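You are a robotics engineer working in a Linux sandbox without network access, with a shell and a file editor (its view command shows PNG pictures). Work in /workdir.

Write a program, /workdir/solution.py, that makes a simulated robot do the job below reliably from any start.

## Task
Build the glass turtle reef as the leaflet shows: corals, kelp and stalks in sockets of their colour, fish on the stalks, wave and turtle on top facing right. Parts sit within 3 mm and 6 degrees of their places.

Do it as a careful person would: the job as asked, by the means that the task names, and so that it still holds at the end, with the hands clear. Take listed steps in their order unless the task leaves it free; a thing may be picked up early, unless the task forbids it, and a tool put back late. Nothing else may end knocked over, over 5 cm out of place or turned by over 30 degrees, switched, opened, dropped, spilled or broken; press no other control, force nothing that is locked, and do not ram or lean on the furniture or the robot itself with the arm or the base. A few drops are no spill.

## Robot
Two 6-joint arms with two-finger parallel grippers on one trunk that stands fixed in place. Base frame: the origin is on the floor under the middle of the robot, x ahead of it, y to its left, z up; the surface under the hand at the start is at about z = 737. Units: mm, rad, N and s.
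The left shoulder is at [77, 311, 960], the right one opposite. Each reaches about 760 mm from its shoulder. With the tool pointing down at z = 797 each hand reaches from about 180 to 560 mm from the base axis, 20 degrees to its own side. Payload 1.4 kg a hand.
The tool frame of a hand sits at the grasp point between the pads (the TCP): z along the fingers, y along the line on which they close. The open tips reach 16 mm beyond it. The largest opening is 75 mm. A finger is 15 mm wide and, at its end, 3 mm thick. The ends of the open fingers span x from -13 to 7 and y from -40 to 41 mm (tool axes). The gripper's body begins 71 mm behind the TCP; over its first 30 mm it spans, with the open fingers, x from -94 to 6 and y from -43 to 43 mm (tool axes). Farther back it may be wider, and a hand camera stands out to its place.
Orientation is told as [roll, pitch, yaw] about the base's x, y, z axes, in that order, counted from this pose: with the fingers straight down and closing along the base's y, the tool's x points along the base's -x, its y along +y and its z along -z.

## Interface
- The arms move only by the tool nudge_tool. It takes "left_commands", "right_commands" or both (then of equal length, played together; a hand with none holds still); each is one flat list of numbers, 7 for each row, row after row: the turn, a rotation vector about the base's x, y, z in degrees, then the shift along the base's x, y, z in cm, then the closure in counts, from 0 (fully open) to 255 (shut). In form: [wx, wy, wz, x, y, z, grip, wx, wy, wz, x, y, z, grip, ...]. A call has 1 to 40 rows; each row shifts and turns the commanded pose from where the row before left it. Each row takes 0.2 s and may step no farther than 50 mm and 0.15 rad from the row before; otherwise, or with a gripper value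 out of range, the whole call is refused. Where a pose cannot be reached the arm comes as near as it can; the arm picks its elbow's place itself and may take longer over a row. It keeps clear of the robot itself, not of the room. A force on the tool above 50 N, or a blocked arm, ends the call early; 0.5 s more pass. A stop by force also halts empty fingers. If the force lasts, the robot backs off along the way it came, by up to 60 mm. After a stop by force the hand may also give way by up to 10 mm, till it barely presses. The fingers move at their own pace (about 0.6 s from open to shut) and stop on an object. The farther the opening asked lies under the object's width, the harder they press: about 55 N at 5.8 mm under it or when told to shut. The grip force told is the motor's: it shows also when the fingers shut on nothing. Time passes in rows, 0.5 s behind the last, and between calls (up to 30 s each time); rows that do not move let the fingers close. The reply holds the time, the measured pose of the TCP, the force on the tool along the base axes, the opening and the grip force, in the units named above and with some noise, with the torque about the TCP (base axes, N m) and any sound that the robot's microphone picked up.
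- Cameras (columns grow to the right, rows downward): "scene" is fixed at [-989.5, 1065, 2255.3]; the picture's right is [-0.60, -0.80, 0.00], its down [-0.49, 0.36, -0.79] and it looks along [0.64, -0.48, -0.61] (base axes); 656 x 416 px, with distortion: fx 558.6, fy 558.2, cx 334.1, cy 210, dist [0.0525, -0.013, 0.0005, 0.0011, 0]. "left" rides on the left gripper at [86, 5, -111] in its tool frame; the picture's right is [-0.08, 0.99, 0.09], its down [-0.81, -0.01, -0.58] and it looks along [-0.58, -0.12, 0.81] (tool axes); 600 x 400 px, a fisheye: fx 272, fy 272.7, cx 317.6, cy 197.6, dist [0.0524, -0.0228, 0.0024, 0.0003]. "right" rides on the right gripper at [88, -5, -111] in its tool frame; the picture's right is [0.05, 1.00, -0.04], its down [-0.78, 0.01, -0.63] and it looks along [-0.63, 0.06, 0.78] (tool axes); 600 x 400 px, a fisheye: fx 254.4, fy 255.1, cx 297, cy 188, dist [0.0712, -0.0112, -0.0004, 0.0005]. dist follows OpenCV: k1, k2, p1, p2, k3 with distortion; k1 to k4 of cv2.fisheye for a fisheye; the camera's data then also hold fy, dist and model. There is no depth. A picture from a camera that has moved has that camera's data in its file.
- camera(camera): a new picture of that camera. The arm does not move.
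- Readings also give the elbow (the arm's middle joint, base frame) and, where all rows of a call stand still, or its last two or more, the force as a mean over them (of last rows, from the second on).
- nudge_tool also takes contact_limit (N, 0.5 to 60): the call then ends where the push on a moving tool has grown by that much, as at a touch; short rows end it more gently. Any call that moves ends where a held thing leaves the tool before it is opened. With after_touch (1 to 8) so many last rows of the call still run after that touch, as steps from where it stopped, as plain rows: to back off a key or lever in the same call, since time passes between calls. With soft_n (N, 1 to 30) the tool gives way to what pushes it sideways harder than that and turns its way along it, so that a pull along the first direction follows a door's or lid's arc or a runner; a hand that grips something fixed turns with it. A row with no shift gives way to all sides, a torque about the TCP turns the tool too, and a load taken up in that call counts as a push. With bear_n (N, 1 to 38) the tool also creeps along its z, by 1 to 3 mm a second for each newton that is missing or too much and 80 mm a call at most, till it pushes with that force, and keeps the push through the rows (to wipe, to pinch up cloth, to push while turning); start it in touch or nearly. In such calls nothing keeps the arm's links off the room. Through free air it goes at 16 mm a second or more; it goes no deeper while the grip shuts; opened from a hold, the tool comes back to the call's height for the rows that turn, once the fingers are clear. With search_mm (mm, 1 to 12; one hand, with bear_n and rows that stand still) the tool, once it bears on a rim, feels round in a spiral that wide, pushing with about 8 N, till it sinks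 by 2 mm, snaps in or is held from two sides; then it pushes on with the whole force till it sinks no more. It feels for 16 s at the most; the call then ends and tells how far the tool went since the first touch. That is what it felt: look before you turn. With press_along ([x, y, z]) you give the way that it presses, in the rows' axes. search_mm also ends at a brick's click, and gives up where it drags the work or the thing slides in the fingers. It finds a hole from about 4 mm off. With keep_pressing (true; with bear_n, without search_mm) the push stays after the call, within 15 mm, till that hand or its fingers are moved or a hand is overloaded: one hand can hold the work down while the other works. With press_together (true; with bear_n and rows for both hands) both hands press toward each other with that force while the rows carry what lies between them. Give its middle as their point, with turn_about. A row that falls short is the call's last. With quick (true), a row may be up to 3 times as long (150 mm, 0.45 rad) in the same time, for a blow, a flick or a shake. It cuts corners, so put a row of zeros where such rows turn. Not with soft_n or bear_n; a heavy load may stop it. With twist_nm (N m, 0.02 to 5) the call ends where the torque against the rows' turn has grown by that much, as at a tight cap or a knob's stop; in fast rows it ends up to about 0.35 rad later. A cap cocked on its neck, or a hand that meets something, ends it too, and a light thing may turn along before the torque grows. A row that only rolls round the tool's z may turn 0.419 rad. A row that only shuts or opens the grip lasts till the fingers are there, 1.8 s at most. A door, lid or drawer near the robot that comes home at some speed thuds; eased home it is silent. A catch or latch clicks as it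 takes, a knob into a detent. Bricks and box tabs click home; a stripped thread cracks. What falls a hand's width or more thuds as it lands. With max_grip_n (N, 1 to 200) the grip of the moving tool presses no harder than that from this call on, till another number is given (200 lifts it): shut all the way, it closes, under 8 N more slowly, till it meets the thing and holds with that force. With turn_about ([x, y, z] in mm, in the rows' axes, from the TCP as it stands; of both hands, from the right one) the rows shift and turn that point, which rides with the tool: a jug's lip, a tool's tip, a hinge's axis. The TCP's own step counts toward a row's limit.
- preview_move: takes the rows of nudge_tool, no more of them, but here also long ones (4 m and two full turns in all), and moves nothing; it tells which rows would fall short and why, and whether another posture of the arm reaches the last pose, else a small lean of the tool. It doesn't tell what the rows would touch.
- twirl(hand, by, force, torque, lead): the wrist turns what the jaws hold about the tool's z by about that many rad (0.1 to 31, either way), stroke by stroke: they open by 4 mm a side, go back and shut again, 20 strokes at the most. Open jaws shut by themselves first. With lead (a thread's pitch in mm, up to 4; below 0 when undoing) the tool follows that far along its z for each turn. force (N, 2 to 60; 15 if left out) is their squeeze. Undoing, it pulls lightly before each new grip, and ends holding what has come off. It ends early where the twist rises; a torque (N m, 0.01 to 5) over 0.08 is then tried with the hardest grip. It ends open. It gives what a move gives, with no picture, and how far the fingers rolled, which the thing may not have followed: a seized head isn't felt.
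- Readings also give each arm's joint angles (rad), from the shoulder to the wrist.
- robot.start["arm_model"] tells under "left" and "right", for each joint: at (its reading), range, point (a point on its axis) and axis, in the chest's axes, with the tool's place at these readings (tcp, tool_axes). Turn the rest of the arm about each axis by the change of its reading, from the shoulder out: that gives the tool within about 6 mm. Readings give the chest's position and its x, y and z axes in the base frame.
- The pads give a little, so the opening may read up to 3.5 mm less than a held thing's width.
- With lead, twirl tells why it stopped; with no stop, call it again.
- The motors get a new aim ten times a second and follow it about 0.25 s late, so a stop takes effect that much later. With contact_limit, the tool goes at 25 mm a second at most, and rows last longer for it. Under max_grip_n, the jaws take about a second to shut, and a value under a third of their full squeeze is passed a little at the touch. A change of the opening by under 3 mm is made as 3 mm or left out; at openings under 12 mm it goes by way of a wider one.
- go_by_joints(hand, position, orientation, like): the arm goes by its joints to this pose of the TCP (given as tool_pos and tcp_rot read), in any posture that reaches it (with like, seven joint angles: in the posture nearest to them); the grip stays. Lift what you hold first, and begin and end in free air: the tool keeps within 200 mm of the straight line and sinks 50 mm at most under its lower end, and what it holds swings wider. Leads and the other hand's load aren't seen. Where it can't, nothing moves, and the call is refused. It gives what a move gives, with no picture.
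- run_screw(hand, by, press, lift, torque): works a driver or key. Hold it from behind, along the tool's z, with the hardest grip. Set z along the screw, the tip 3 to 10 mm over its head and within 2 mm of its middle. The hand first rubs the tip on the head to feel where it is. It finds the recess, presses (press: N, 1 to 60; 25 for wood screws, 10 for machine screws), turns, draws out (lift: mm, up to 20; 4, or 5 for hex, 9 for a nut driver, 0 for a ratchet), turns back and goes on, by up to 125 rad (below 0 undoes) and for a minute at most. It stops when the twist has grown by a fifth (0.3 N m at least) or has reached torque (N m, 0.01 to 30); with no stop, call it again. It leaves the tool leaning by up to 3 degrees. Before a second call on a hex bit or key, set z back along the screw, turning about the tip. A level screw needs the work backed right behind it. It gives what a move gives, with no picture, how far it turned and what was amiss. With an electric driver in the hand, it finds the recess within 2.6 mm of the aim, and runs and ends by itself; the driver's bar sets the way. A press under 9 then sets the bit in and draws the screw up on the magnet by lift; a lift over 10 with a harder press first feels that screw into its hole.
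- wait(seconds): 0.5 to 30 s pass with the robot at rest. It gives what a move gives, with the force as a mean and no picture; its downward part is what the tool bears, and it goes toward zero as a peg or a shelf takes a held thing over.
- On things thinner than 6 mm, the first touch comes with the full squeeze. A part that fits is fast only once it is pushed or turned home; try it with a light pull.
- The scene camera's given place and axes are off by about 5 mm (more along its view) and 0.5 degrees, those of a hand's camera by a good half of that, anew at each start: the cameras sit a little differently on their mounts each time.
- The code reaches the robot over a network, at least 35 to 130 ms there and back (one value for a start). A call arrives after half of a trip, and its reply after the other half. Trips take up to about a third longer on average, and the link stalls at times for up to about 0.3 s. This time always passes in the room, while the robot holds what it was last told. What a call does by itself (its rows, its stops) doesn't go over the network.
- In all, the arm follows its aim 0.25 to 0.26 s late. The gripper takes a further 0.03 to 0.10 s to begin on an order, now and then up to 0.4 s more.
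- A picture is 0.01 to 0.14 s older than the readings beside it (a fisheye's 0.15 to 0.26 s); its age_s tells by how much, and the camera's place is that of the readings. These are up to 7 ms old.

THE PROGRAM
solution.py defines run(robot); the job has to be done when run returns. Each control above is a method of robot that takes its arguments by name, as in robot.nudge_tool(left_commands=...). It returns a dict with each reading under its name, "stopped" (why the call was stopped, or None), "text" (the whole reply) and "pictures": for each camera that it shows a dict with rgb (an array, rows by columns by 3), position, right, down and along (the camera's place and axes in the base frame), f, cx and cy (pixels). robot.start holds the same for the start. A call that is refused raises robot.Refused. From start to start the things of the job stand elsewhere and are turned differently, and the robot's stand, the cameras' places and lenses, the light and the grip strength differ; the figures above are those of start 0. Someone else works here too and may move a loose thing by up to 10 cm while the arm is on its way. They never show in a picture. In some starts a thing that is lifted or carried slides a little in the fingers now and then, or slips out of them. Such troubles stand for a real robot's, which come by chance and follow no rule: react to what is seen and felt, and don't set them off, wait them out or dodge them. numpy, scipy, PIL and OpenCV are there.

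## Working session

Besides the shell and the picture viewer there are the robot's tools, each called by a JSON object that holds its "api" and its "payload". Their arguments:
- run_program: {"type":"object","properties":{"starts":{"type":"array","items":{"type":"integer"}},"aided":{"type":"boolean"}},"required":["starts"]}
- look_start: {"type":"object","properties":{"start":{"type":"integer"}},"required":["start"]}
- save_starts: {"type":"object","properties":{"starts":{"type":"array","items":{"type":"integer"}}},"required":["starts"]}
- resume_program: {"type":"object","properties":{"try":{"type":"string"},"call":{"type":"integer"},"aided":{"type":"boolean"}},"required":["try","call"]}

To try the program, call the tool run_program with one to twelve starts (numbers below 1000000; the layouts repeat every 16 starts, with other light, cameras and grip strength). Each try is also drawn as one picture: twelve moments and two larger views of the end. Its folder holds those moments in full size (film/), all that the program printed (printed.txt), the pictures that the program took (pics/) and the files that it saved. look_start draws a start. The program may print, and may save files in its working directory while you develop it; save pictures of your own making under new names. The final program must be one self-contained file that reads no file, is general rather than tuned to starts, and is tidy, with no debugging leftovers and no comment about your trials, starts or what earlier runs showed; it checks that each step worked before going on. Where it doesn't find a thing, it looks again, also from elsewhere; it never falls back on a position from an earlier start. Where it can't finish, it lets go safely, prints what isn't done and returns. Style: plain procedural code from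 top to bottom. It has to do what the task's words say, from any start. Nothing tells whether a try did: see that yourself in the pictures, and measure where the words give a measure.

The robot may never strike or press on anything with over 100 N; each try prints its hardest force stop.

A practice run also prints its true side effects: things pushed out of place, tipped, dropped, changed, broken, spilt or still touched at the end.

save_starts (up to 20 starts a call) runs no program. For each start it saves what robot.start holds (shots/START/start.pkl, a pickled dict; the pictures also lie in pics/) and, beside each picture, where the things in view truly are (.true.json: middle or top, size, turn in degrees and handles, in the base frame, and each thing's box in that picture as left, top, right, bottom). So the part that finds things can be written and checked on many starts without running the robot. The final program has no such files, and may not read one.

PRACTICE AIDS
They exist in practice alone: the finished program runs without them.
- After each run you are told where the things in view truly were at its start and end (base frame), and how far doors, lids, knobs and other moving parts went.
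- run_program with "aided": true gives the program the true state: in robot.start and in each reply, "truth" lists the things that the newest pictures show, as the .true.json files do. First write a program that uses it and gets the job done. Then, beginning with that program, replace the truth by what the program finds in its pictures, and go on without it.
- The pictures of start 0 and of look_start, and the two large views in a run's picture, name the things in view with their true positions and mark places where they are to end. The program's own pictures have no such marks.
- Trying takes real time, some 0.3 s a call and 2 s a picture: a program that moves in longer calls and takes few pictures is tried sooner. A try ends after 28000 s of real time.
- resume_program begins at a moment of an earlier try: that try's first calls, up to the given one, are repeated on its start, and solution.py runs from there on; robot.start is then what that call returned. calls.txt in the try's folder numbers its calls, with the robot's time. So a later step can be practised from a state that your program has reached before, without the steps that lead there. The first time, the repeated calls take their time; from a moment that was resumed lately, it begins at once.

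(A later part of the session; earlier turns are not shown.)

```bash
cd /workdir && ls && wc -l src/*.py
```

```text
dev
pics
runs
shots
solution.py
src
start0
tmp
   172 src/a_geom.py
    68 src/b_kit.py
   125 src/b_parts.py
   124 src/c_state.py
   204 src/d_see.py
   430 src/e_find.py
    88 src/f_move.py
   240 src/g_plan.py
   102 src/h_survey.py
   181 src/i_grip.py
   290 src/j_handle.py
   160 src/z_run.py
  2184 total
```

```bash
cd /workdir && cat dev/x_lim.py dev/build.py && dev/nt 034_start198 | tail -60
```

```text
_LIMIT=6000
import sys,glob,os
os.chdir('/workdir')
def source(final=False,extra=()):
    s=''.join(open(f).read() for f in sorted(glob.glob('src/*.py')))
    if final: return ''.join(l for l in s.splitlines(True) if not l.rstrip().endswith('# DEV'))
    return s+''.join('\n\n'+open(f).read() for f in extra)+open('dev/harness.py').read()
if __name__=='__main__':
    final=sys.argv[1:2]==['final']
    s=source(final,[] if final else sys.argv[1:]); compile(s,'solution.py','exec'); open('solution.py','w').write(s); print(len(s.splitlines()),'lines')
[469] CONFIRM brain 3 share 0.53 [-0.95 -0.79  0.27  0.55 -0.24  0.69]
[469] search brain [-185.49  153.7     8.91] share 0.53 [-196.15  167.91    7.11] up [ 0.65 -0.73  0.2 ] x [0.32 0.5  0.8 ]
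[469] PLAN 3 brain inf [-196.06  168.02    7.22] None
[478] CONFIRM brain 3 share 0.60 [-0.19 -0.26  1.08 -0.8   0.15 -1.16]
[478] search brain [-185.56  156.1     9.07] share 0.36 [-175.71  139.68   16.53] up [-0.25  0.76 -0.6 ] x [ 0.94  0.03 -0.34]
[478] PLAN 3 brain inf [-196.87  168.17    6.06] None
[488] CONFIRM brain 3 share 0.57 [ 0.41 -0.34 -0.2  -0.11 -0.13  0.34]
[488] search brain [-184.81  152.99   10.05] share 0.56 [-196.92  168.09    6.37] up [ 0.65 -0.74  0.19] x [-0.44 -0.16  0.88]
[488] STEP 3 False
[488] PLAN 3 brain inf [-196.97  168.04    6.4 ] None
[497] CONFIRM brain 3 share 0.60 [ 0.1  -0.13 -0.62  0.44  0.13 -0.06]
[497] search brain [-185.38  153.55   11.85] share 0.61 [-196.55  168.26    6.29] up [ 0.64 -0.74  0.19] x [0.53 0.61 0.59]
[497] PLAN 3 brain inf [-196.53  168.16    6.33] None
[506] CONFIRM brain 3 share 0.74 [-0.7  -0.08 -0.62  0.09  0.04 -0.24]
[506] search brain [-181.25  150.55   10.1 ] share 0.75 [-196.53  168.19    6.06] up [ 0.64 -0.74  0.2 ] x [0.2  0.42 0.89]
[506] PLAN 3 brain inf [-196.44  168.2     6.1 ] None
[516] CONFIRM brain 3 share 0.83 [ 0.01 -0.14  0.37 -0.45  0.18  0.05]
[516] PLAN 3 brain inf [-196.89  168.38    6.14] None
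[525] CONFIRM brain 3 share 0.72 [ 0.97  0.17  0.23  0.15 -0.    0.24]
[525] search brain [-184.18  152.57   12.39] share 0.73 [-196.7   168.38    6.42] up [ 0.64 -0.74  0.18] x [0.39 0.52 0.75]
[525] STEP 3 False
[525] PLAN 3 brain inf [-196.74  168.38    6.38] None
[535] CONFIRM brain 3 share 0.82 [-0.24 -0.29  0.03 -0.02 -0.35 -0.38]
[535] PLAN 3 brain inf [-196.75  168.03    6.  ] None
[545] CONFIRM brain 3 share 0.72 [-0.4  -0.4   0.36  0.02 -0.03  0.03]
[545] search brain [-183.88  151.04   12.03] share 0.72 [-196.76  168.01    5.99] up [ 0.65 -0.73  0.2 ] x [0.34 0.52 0.79]
[545] PLAN 3 brain inf [-196.73  168.      6.03] None
[555] CONFIRM brain 3 share 0.62 [ 0.28  0.38 -0.23 -0.06  0.47  0.07]
[555] search brain [-183.88  151.86   10.27] share 0.58 [-196.06  168.67    4.36] up [ 0.61 -0.75  0.27] x [ 0.8   0.58 -0.18]
[555] PLAN 3 brain inf [-196.8   168.47    6.1 ] None
[564] CONFIRM brain 3 share 0.71 [ 0.67 -0.05  0.3   0.24 -0.23  0.45]
[564] search brain [-185.04  152.54   10.32] share 0.72 [-196.49  168.29    6.62] up [ 0.64 -0.74  0.18] x [0.07 0.29 0.95]
[564] STEP 3 False
[564] PLAN 3 brain inf [-196.55  168.24    6.55] None
[573] CONFIRM brain 3 share 0.57 [-0.86 -0.62  0.13 -0.25 -0.09 -0.46]
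[573] search brain [-184.59  152.91   10.1 ] share 0.58 [-196.8   168.17    6.13] up [ 0.65 -0.74  0.2 ] x [-0.55 -0.28  0.78]
[573] PLAN 3 brain inf [-196.8   168.14    6.08] None
[582] CONFIRM brain 3 share 0.65 [ 0.33  0.   -0.13  0.1   0.04 -0.06]
[582] search brain [-182.26  152.39   10.84] share 0.69 [-196.69  168.27    6.07] up [ 0.64 -0.74  0.2 ] x [-0.19 -0.4  -0.9 ]
[582] PLAN 3 brain inf [-196.7   168.18    6.03] None
[591] CONFIRM brain 3 share 0.67 [ 0.08 -0.1   0.16  0.05 -0.37  0.17]
[591] search brain [-186.05  153.77   10.04] share 0.67 [-196.57  167.97    6.45] up [ 0.64 -0.74  0.19] x [-0.05 -0.29 -0.96]
[591] PLAN 3 brain inf [-196.65  167.82    6.2 ] None
[600] CONFIRM brain 3 share 0.72 [ 0.17  0.27 -0.04 -0.14  0.15 -0.11]
[600] search brain [-184.21  152.31   11.86] share 0.73 [-196.76  167.97    6.07] up [ 0.65 -0.74  0.19] x [ 0.44  0.15 -0.89]
[600] STEP 3 False
[600] PLAN 3 brain inf [-196.8   167.97    6.09] None
[609] CONFIRM brain 3 share 0.71 [-0.45  0.14 -0.49  0.13 -0.1   0.32]
[609] search brain [-182.94  153.32   10.71] share 0.76 [-196.64  167.95    6.47] up [ 0.64 -0.74  0.2 ] x [-0.25  0.04  0.97]
[609] PLAN 3 brain inf [-196.67  167.88    6.41] None
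[618] CONFIRM brain 3 share 0.83 [-0.52  0.01 -0.37 -0.03  0.48 -0.31]
[618] PLAN 3 brain inf [-196.7   168.36    6.1 ] None
[628] CONFIRM brain 3 share 0.69 [ 0.4   0.88  0.32 -0.16 -0.03  0.12]
[628] search brain [-182.71  153.36   10.61] share 0.71 [-196.88  168.36    6.27] up [ 0.64 -0.74  0.19] x [-0.6  -0.33  0.73]
[628] PLAN 3 brain inf [-196.86  168.33    6.22] None
[637] CONFIRM brain 3 share 0.31 [-0.12 -0.29  1.23  0.06 -0.94 -0.32]
[637] search brain [-179.82  148.71    5.16] share 0.32 [-181.78  127.18    5.95] up [-0.14  0.93 -0.34] x [ 0.85 -0.07 -0.52]
[637] STEP 3 False
[641] END ['brain', 'staghorn', 'staghorn', 'staghorn', 'sponge', 'sponge', 'sponge', 'stalk', 'stalk', 'stalk', 'kelp', 'kelp', 'fish', 'fish', 'fish
[641] real 1537 s cpu 189 s
```

```bash
cd /workdir && cat src/b_kit.py src/b_parts.py src/c_state.py
```

```text
# ---------------------------------------------------------------- the kit
# Board frame: origin on the mat under the middle between the racks, x away from the robot, y to its left.
# These are the kit's proportions; its size and place are measured at each start.

COLOURS = dict(mat=(81, 80, 80), table=(168, 165, 162), wood=(188, 142, 96), sand=(226, 214, 188),
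               label=(212, 203, 178), hole=(60, 45, 30), gold=(150, 102, 36), teal=(72, 178, 170),
               orange=(222, 130, 76), green=(78, 147, 66), purple=(145, 87, 172), pink=(222, 118, 164),
               yellow=(230, 205, 82))
SOCKETS = np.array([
    (67.30, 0.83), (63.37, 32.97), (51.00, 63.77), (28.33, 87.49), (-3.67, 93.43),
    (-31.61, 76.34), (-48.42, 48.64), (-56.41, 16.35), (-56.29, -17.18), (-48.15, -49.25),
    (-31.16, -76.80), (-3.15, -93.54), (28.86, -87.22), (51.25, -63.17), (63.54, -32.33)])
RINGS = "teal orange green purple teal orange pink yellow yellow pink purple teal orange green purple".split()
RACK_HOLES = np.array([(x, y) for x in (-66.0, 0.0, 66.0) for y in (-265, -215, -165, 165, 215, 265)])
RACK_TOP, BASE_TOP, TABLE_TOP = 17.1, 19.6, -9.5
RACK_ENTRIES, SOCKET_ENTRIES = np.insert(RACK_HOLES, 2, RACK_TOP, 1), np.insert(SOCKETS, 2, BASE_TOP, 1)
MAT = (-197.8, 103.9, -292.4, 292.6)
RACKS = [(-80.9, 81.6, 150.0, 280.4), (-80.9, 81.6, -280.4, -150.0)]
MOUND_SLOT = np.array([5.0, 0.0, 40.2])
WAVE_STAND = np.array([-146.05, 80.25, 18.9])
TURTLE_STAND = np.array([-146.0, -70.6, 18.9])
FISH_STANDS = np.array([(-136.3, y, 7.4) for y in (250.3, 179.2, -189.8)])
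LEAFLET_FOOT, LEAFLET_HEIGHT = 108.0, 240.0
BASE_RADII = np.array([77.3, 109.5])
CLEATS = [(-79.3, 0.0, 180.0), (-57.5, 81.5, 145.0), (5.0, 115.5, 90.0), (67.5, 81.5, 35.0),
          (-57.5, -81.5, -145.0), (5.0, -115.5, -90.0), (67.5, -81.5, -35.0)]
CLEAT_SIZE = (5.5, 11.3, 7.5)


def board_edges():
    """Points on the board's sharp edges: place, outward direction, inner and outer colour, strictness."""
    rows = []

    def oval(middle, radii, count, inner, outer, strict):
        for a in np.arange(count) * 2 * np.pi / count:
            way = np.array([np.cos(a), np.sin(a)])
            rows.append(np.r_[middle + np.r_[way * radii, 0], unit(way / radii), 0,
                              COLOURS[inner], COLOURS[outer], strict])

    def frame(middle, half, gap, inner, outer, strict, yaw=0.0):
        axes = turn(EZ * np.radians(yaw)).T
        for k in (0, 1):
            count = max(2, round(2 * half[1 - k] / gap) - 1)
            for side in (-1, 1):
                for along in np.linspace(-1, 1, count + 2)[1:-1]:
                    rows.append(np.r_[middle + axes[k] * side * half[k] + axes[1 - k] * along * half[1 - k],
                                      axes[k] * side, COLOURS[inner], COLOURS[outer], strict])

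    def slab(box, z, *look):
        frame(np.array([sum(box[:2]) / 2, sum(box[2:]) / 2, z]), ((box[1] - box[0]) / 2, (box[3] - box[2]) / 2), *look)

    for place, colour in zip(SOCKETS, RINGS):
        oval(np.r_[place, BASE_TOP], 10.66, 20, colour, "sand", 0.8)
    oval(np.r_[MOUND_SLOT[:2], BASE_TOP], BASE_RADII, 64, "sand", "mat", 0.1)
    for rack in RACKS:
        slab(rack, RACK_TOP, 6, "wood", "mat", 0.2)
    slab(MAT, 0, 9, "mat", "table", 0.2)
    slab((-195.5, -180.0, 198.1, 284.1), 0, 6, "label", "mat", 0.7)
    slab((-43.9, -34.5, -13.3, 13.3), BASE_TOP, 4, "gold", "sand", 0.7)
    frame(WAVE_STAND, (18.8, 17.1), 5, "wood", "mat", 0.2)
    frame(WAVE_STAND, (7.85, 5.0), 3, "hole", "wood", 0.2)
    frame(MOUND_SLOT, (7.57, 4.71), 3, "hole", "sand", 0.6)
    return np.array(rows)


EDGES = board_edges()


# ---------------------------------------------------------------- the parts
# Each part is a few convex pieces in a frame of its own: origin at its foot, z up, x the way it faces.
# A piece has a colour and a weight that tells how closely it follows the true outline.

WOOD_HUE = 33
# For each colour: its usual hue and saturation, how far a pixel's hue may be off, and the least share of that saturation.
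HUES = dict(red=(8, 0.6, 12, 0.72), orange=(21, 0.7, 11, 0.72), yellow=(45, 0.68, 12, 0.72), green=(100, 0.52, 32, 0.48),
            teal=(158, 0.35, 32, 0.33), purple=(294, 0.42, 38, 0.48), pink=(-10, 0.45, 23, 0.38))
BALL = 1.02 * np.array([(np.sqrt(1 - z * z) * np.cos(2.4 * k), np.sqrt(1 - z * z) * np.sin(2.4 * k), z)
                        for k, z in enumerate(np.linspace(-0.99, 0.99, 90))])


def box_corners(low, high):
    return np.array([(x, y, z) for x in (low[0], high[0]) for y in (low[1], high[1]) for z in (low[2], high[2])], float)


def block(x, y, bottom, top):
    return box_corners((-x, -y, bottom), (x, y, top))


def drum(*rims):
    """A round body through these rims: radius (or the two radii of an oval) and height."""
    angles = np.arange(20) * np.pi / 10
    return np.vstack([np.c_[np.c_[np.cos(angles), np.sin(angles)] * r, np.full(20, z)] for r, z in rims])


def egg(*middle_and_radii):
    return BALL * middle_and_radii[3:] + middle_and_radii[:3]


def limb(*eggs):
    return [np.r_[egg(*a), egg(*b)] for a, b in zip(eggs, eggs[1:])]


def pieces(colour, weight, *bodies):
    return [dict(hull=body[ConvexHull(body).vertices], colour=colour, weight=weight) for body in bodies]


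def coral(colour, weight, *crown):
    return (pieces(colour, 1, drum((3.8, 0), (3.8, 12.6)), drum((8.4, 12.6), (8.4, 20)))
            + pieces(colour, weight, *crown))


def turtle():
    flippers = (limb((16.1, 16.4, 20.8, 4.2, 4.2, 2.7), (17.3, 27.2, 19.8, 5.4, 5.4, 2.1),
                     (12, 37.9, 18.6, 4.8, 4.8, 1), (0, 46.6, 16.2, 1.2, 1.2, 0.7))
                + limb((-18.9, 12.9, 19.1, 5.1, 5.1, 1.6), (-27.7, 19.6, 16.4, 2, 2, 0.8)))
    return pieces("green", 1, block(5.2, 3.6, 0, 12), block(9, 8, 12, 15), egg(0.2, 0, 22.4, 23.1, 18, 8.2),
                  egg(28.8, 0, 25.4, 8.8, 5.4, 5.8), *flippers, *(flipper * (1, -1, 1) for flipper in flippers))


def fish():
    tail = np.r_[box_corners((-14.5, -1.5, 14.6), (-14, 1.5, 18.6)), box_corners((-19.2, -1, 11.3), (-19, 1, 21.7))]
    return pieces("red", 1, drum((7.1, 0), (7.1, 9.1)), egg(0, 0, 16.6, 14.5, 7.4, 8), tail)


def wave():
    sections = ((-1.1, 23.6, 8.8, 10.6), (-6.2, 34.6, 10.3, 15), (-12.4, 49.9, 8.5, 20), (-14.7, 63.9, 6.6, 22.4),
                (-11.1, 76.3, 6.4, 22.9), (-2.8, 88, 4.5, 23.4), (7.5, 93.8, 4.3, 22.2), (24.6, 95.1, 3.7, 20.3),
                (33.7, 89.3, 4, 17), (38.5, 81.4, 3.2, 15.4), (35.4, 68.6, 1.6, 9.6), (25.5, 68.3, 1, 2.7))
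    ribs = [np.r_[egg(x, half - r, z, r, r, r), egg(x, r - half, z, r, r, r)] for x, z, r, half in sections]
    body = [np.r_[a, b] for a, b in zip(ribs, ribs[1:])]
    return (pieces("glass", 1, block(4.2, 7.3, 0, 15.6), block(10.6, 11.6, 15.6, 22.2), *body[:7])
            + pieces("glass", 0.4, *body[7:]) + pieces("white", 0, block(10.6, 9.4, -17, 0) + SADDLE))


def saddle_creases():
    """Points on the edges of the wave's white saddle: place, direction and the normals of the two faces."""
    rows = []
    for k in range(4):
        out, along = turn(EZ * k * np.pi / 2).T[:2]
        for half, side in (((10.6, 9.4, 0), out), ((5.4, 3.8, 0), EZ)):
            for t in np.linspace(-0.85, 0.85, int(1.5 * half[0])):
                rows.append(np.r_[SADDLE + (out + t * along) * half, along, EZ, side])
        rows += [np.r_[SADDLE + (out + along) * (10.6, 9.4, 0) - EZ * down, EZ, out, along] for down in range(1, 11)]
    return np.array(rows)


STALK_LENGTH = 62.4
SADDLE = np.array([3.75, 0.0, 111.3])
CREASES = saddle_creases()
SHAPES = dict(
    anemone=coral("pink", 0.1, drum((6.5, 20), (10.5, 37), (6, 42))),
    brain=coral("yellow", 1, egg(0, 0, 27.7, 11.1, 11.1, 10.6)),
    staghorn=coral("orange", 0, drum((3, 20), (9.9, 42), (4, 48.2))),
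    sponge=coral("purple", 0.1, drum((8, 20), (8.8, 39), (6, 46.5))),
    kelp=coral("green", 0.05, drum((3, 20), (7, 35), (7, 52), (3, 68.7))),
    stalk=pieces("teal", 1, drum((3.78, 0), (3.78, STALK_LENGTH))),
    fish=fish(), wave=wave(), turtle=turtle())
PEGS = ("anemone", "brain", "staghorn", "sponge", "stalk", "kelp")


def core_points(shape):
    """Points well inside a part's coloured pieces."""
    random, points = np.random.default_rng(0), []
    for piece in shape:
        if piece["colour"] == shape[0]["colour"]:
            hull, middle = piece["hull"], piece["hull"].mean(0)
            ends = random.choice(hull, (2, int(np.sqrt(ConvexHull(hull).area))))
            mixed = ends[0] + (ends[1] - ends[0]) * random.uniform(0, 0.5, (ends.shape[1], 1))
            inset = np.clip(1 - 4.5 / np.ptp(hull, axis=0), 0.3, 0.9) if piece["weight"] == 1 else (0.4, 0.4, 0.9)
            points.append(middle + (mixed - middle) * inset)
    return random.permutation(np.vstack(points))[:110]


CORES = {kind: core_points(shape) for kind, shape in SHAPES.items()}
FIXTURES = ([box_corners((x0, y0, 0), (x1, y1, z)) for (x0, x1, y0, y1), z in zip([MAT] + RACKS, (0, RACK_TOP, RACK_TOP))]
            + [drum((r, z)) + EX * MOUND_SLOT[0] for r, z in ((BASE_RADII + 1, BASE_TOP), (35, 28), (30, 35), (25, MOUND_SLOT[2]))]
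            + [apply(pose(turn(EZ * np.radians(yaw)), (x, y, 0)), block(*CLEAT_SIZE[:2], 0, CLEAT_SIZE[2])) for x, y, yaw in CLEATS]
            + [block(18.8, 17.1, 0, 0) + WAVE_STAND, block(12.5, 13.5, 0, 0) + TURTLE_STAND]
            + [drum((r, z)) + place for place in FISH_STANDS for r, z in ((10.5, 0), (3.6, 7.3))])
DEPTHS = dict(dict.fromkeys(PEGS, 12.6), stalk=14.0, fish=9.0, wave=15.6, turtle=12.0)
STALK_TOP, STALK_PIVOT = BASE_TOP - DEPTHS["stalk"] + STALK_LENGTH, BASE_TOP - DEPTHS["stalk"] / 2


def leaflet():
    """The leaflet's steps in their order: each part, and where its foot enters and which way it faces."""
    pegs = [(kind, pose(None, SOCKET_ENTRIES[k])) for kind in PEGS for k in np.argsort(-SOCKETS[:, 0])
            if RINGS[k] == SHAPES[kind][0]["colour"]]
    fishes = [("fish", pose(turn(EZ * np.radians(yaw)), np.r_[SOCKETS[k], STALK_TOP]))
              for k, yaw in ((0, 90), (4, 180), (11, 0))]
    mound = pose(turn(-EZ * np.pi / 2), MOUND_SLOT)
    return pegs + fishes + [("wave", mound), ("turtle", mound @ pose(None, SADDLE - EZ * DEPTHS["wave"]))]


# ---------------------------------------------------------------- where the hands truly are
# The readings come from the motors. Every hand picture of the board tells the camera's true pose, and all
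# of them together tell the board's place and size and each arm's joint zeros, footing and camera seat.

JOB = {}
ARM = {}
PLAY = np.radians([0.07, 0.0, 0.0, 0.0, 0.06, 0.05])
ARM_SPREAD = np.r_[np.radians([0.5, 0.5, 0.6, 2.5, 2.5, 3.0]), np.radians([0.3, 1.0, 0.3]), 5, 4, 5,
                   np.radians([0.25] * 3), 2.5, 2.5, 2.5]
SLOT = {"left": slice(5, 23), "right": slice(23, 41)}


def read_pose(hand):
    reading = JOB["reading"]
    return pose(Rotation.from_euler("xyz", reading[hand + "_tcp_rot"]).as_matrix() @ DOWN, reading[hand + "_tool_pos"])


def other_hand(hand):
    return HANDS[hand == HANDS[0]]


def opening(hand):
    return JOB["reading"][hand + "_opening"]


def size():
    return JOB["fit"][4]


def begin(robot):
    usual = np.r_[470.0, 0.0, 755.0, 0.0, 1.0, np.zeros(36)]
    JOB.update(robot=robot, reading=robot.start, fit=usual.copy(), usual=usual, sightings=[],
               failures=[], hues=dict(HUES), random=np.random.default_rng(0),
               things=[dict(kind=kind, pose=None, hand=None, spot=None, goal=None, vague=False, misses=0)
                       for kind, _ in leaflet()],
               spread=np.r_[300.0, 300.0, 20.0, 1.0, 0.04, ARM_SPREAD, ARM_SPREAD])
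    for hand in HANDS:
        now, lens = read_pose(hand), robot.start["pictures"][hand]
        pixels = np.indices(lens["rgb"].shape[:2])[::-1].transpose(1, 2, 0)
        ARM[hand] = dict(command=now, grip=0, slack=np.zeros(6), held=None, last=None, colours=dict(mat=[], sand=[], wood=[]),
                         seat=inverse(now) @ camera_pose(lens), lens=lens, rays=rays(lens, pixels))


def board_from_base(hand=None, fit=None):
    fit = JOB["fit"] if fit is None else fit
    footing = nudged(np.eye(4), fit[SLOT[hand]][6:12]) if hand else np.eye(4)
    return footing @ inverse(pose(turn(EZ * fit[3]), fit[:3]))


def camera_seat(hand, fit=None):
    return nudged(ARM[hand]["seat"], (JOB["fit"] if fit is None else fit)[SLOT[hand]][12:18])


def joint_errors(hand, q, fit=None):
    """What the joints' zeros and the sag under the arm's weight add to their readings."""
    slope = q[..., 1] + q[..., 2] + q[..., 3]
    sag = np.zeros(np.shape(q))
    sag[..., 1] = 0.005 * np.sin(q[..., 1])
    sag[..., 3] = 0.011 * np.sin(slope) * np.cos(q[..., 4])
    sag[..., 4] = 0.003 * np.cos(slope) * np.sin(q[..., 4])
    return sag + (JOB["fit"] if fit is None else fit)[SLOT[hand]][:6]


def true_pose(hand, q, fit=None):
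    return board_from_base(hand, fit) @ arm_chain(hand, q + joint_errors(hand, q, fit))[-1]


def motor_joints(hand, tools):
    """Joint readings that bring the tool to poses on the board, and the room left in the joints' ranges."""
    q = arm_joints(hand, inverse(board_from_base(hand)) @ tools)[0]
    q = q - joint_errors(hand, q)
    return q, np.minimum(q - JOINT_LOW, JOINT_HIGH - q).min(-1)


def local_error(hand, tool):
    """What the last picture showed beyond the fit, fading with the way from there."""
    if ARM[hand]["last"] is None:
        return np.zeros(6)
    there, error = ARM[hand]["last"]
    way = difference(tool, there)
    return error * np.exp(-(np.linalg.norm(way[3:]) / 120) ** 2 - (np.linalg.norm(way[:3]) / 0.6) ** 2)


def tool_now(hand):
    tool = true_pose(hand, arm_joints(hand, read_pose(hand))[0] + ARM[hand]["slack"])
    return nudged(tool, local_error(hand, tool))


def wobble(hand, q):
    """The covariance of what the fit can't foretell of a camera's pose."""
    camera = true_pose(hand, q) @ camera_seat(hand)
    steps = np.array([difference(true_pose(hand, q + e) @ camera_seat(hand), camera)
                      for e in np.diag(np.radians([0.07, 0.05, 0.05, 0.07, 0.07, 0.08]))])
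    return steps.T @ steps + np.diag([0.0006] * 3 + [0.25] * 3) ** 2


def sighting_error(sighting, fit):
    seen = pose(sighting["camera"][:3, :3], sighting["camera"][:3, 3] * fit[4] / sighting["size"])
    return difference(true_pose(sighting["hand"], sighting["q"], fit) @ camera_seat(sighting["hand"], fit), seen)


def sighting_slopes(sighting):
    slopes, error = np.zeros((6, 41)), sighting_error(sighting, JOB["fit"])
    for k in [*range(5), *range(41)[SLOT[sighting["hand"]]]]:
        slopes[:, k] = (sighting_error(sighting, JOB["fit"] + 1e-5 * np.eye(41)[k]) - error) / 1e-5
    return slopes


def refit():
    few = len(JOB["sightings"]) < 12
    for _ in range(3 if few else 1):
        stiffness = np.diag(JOB["spread"] ** -2.0)
        pull = stiffness @ (JOB["fit"] - JOB["usual"])
        for sighting in JOB["sightings"]:
            if few or "slopes" not in sighting:
                sighting["slopes"] = sighting_slopes(sighting)
            error = sighting_error(sighting, JOB["fit"])
            weight = sighting["weight"] / (1 if few else 1 + error @ sighting["weight"] @ error / 30)
            stiffness += sighting["slopes"].T @ weight @ sighting["slopes"]
            pull += sighting["slopes"].T @ weight @ error
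        JOB["doubt"] = np.linalg.inv(stiffness)
        JOB["fit"] = JOB["fit"] - JOB["doubt"] @ pull
```

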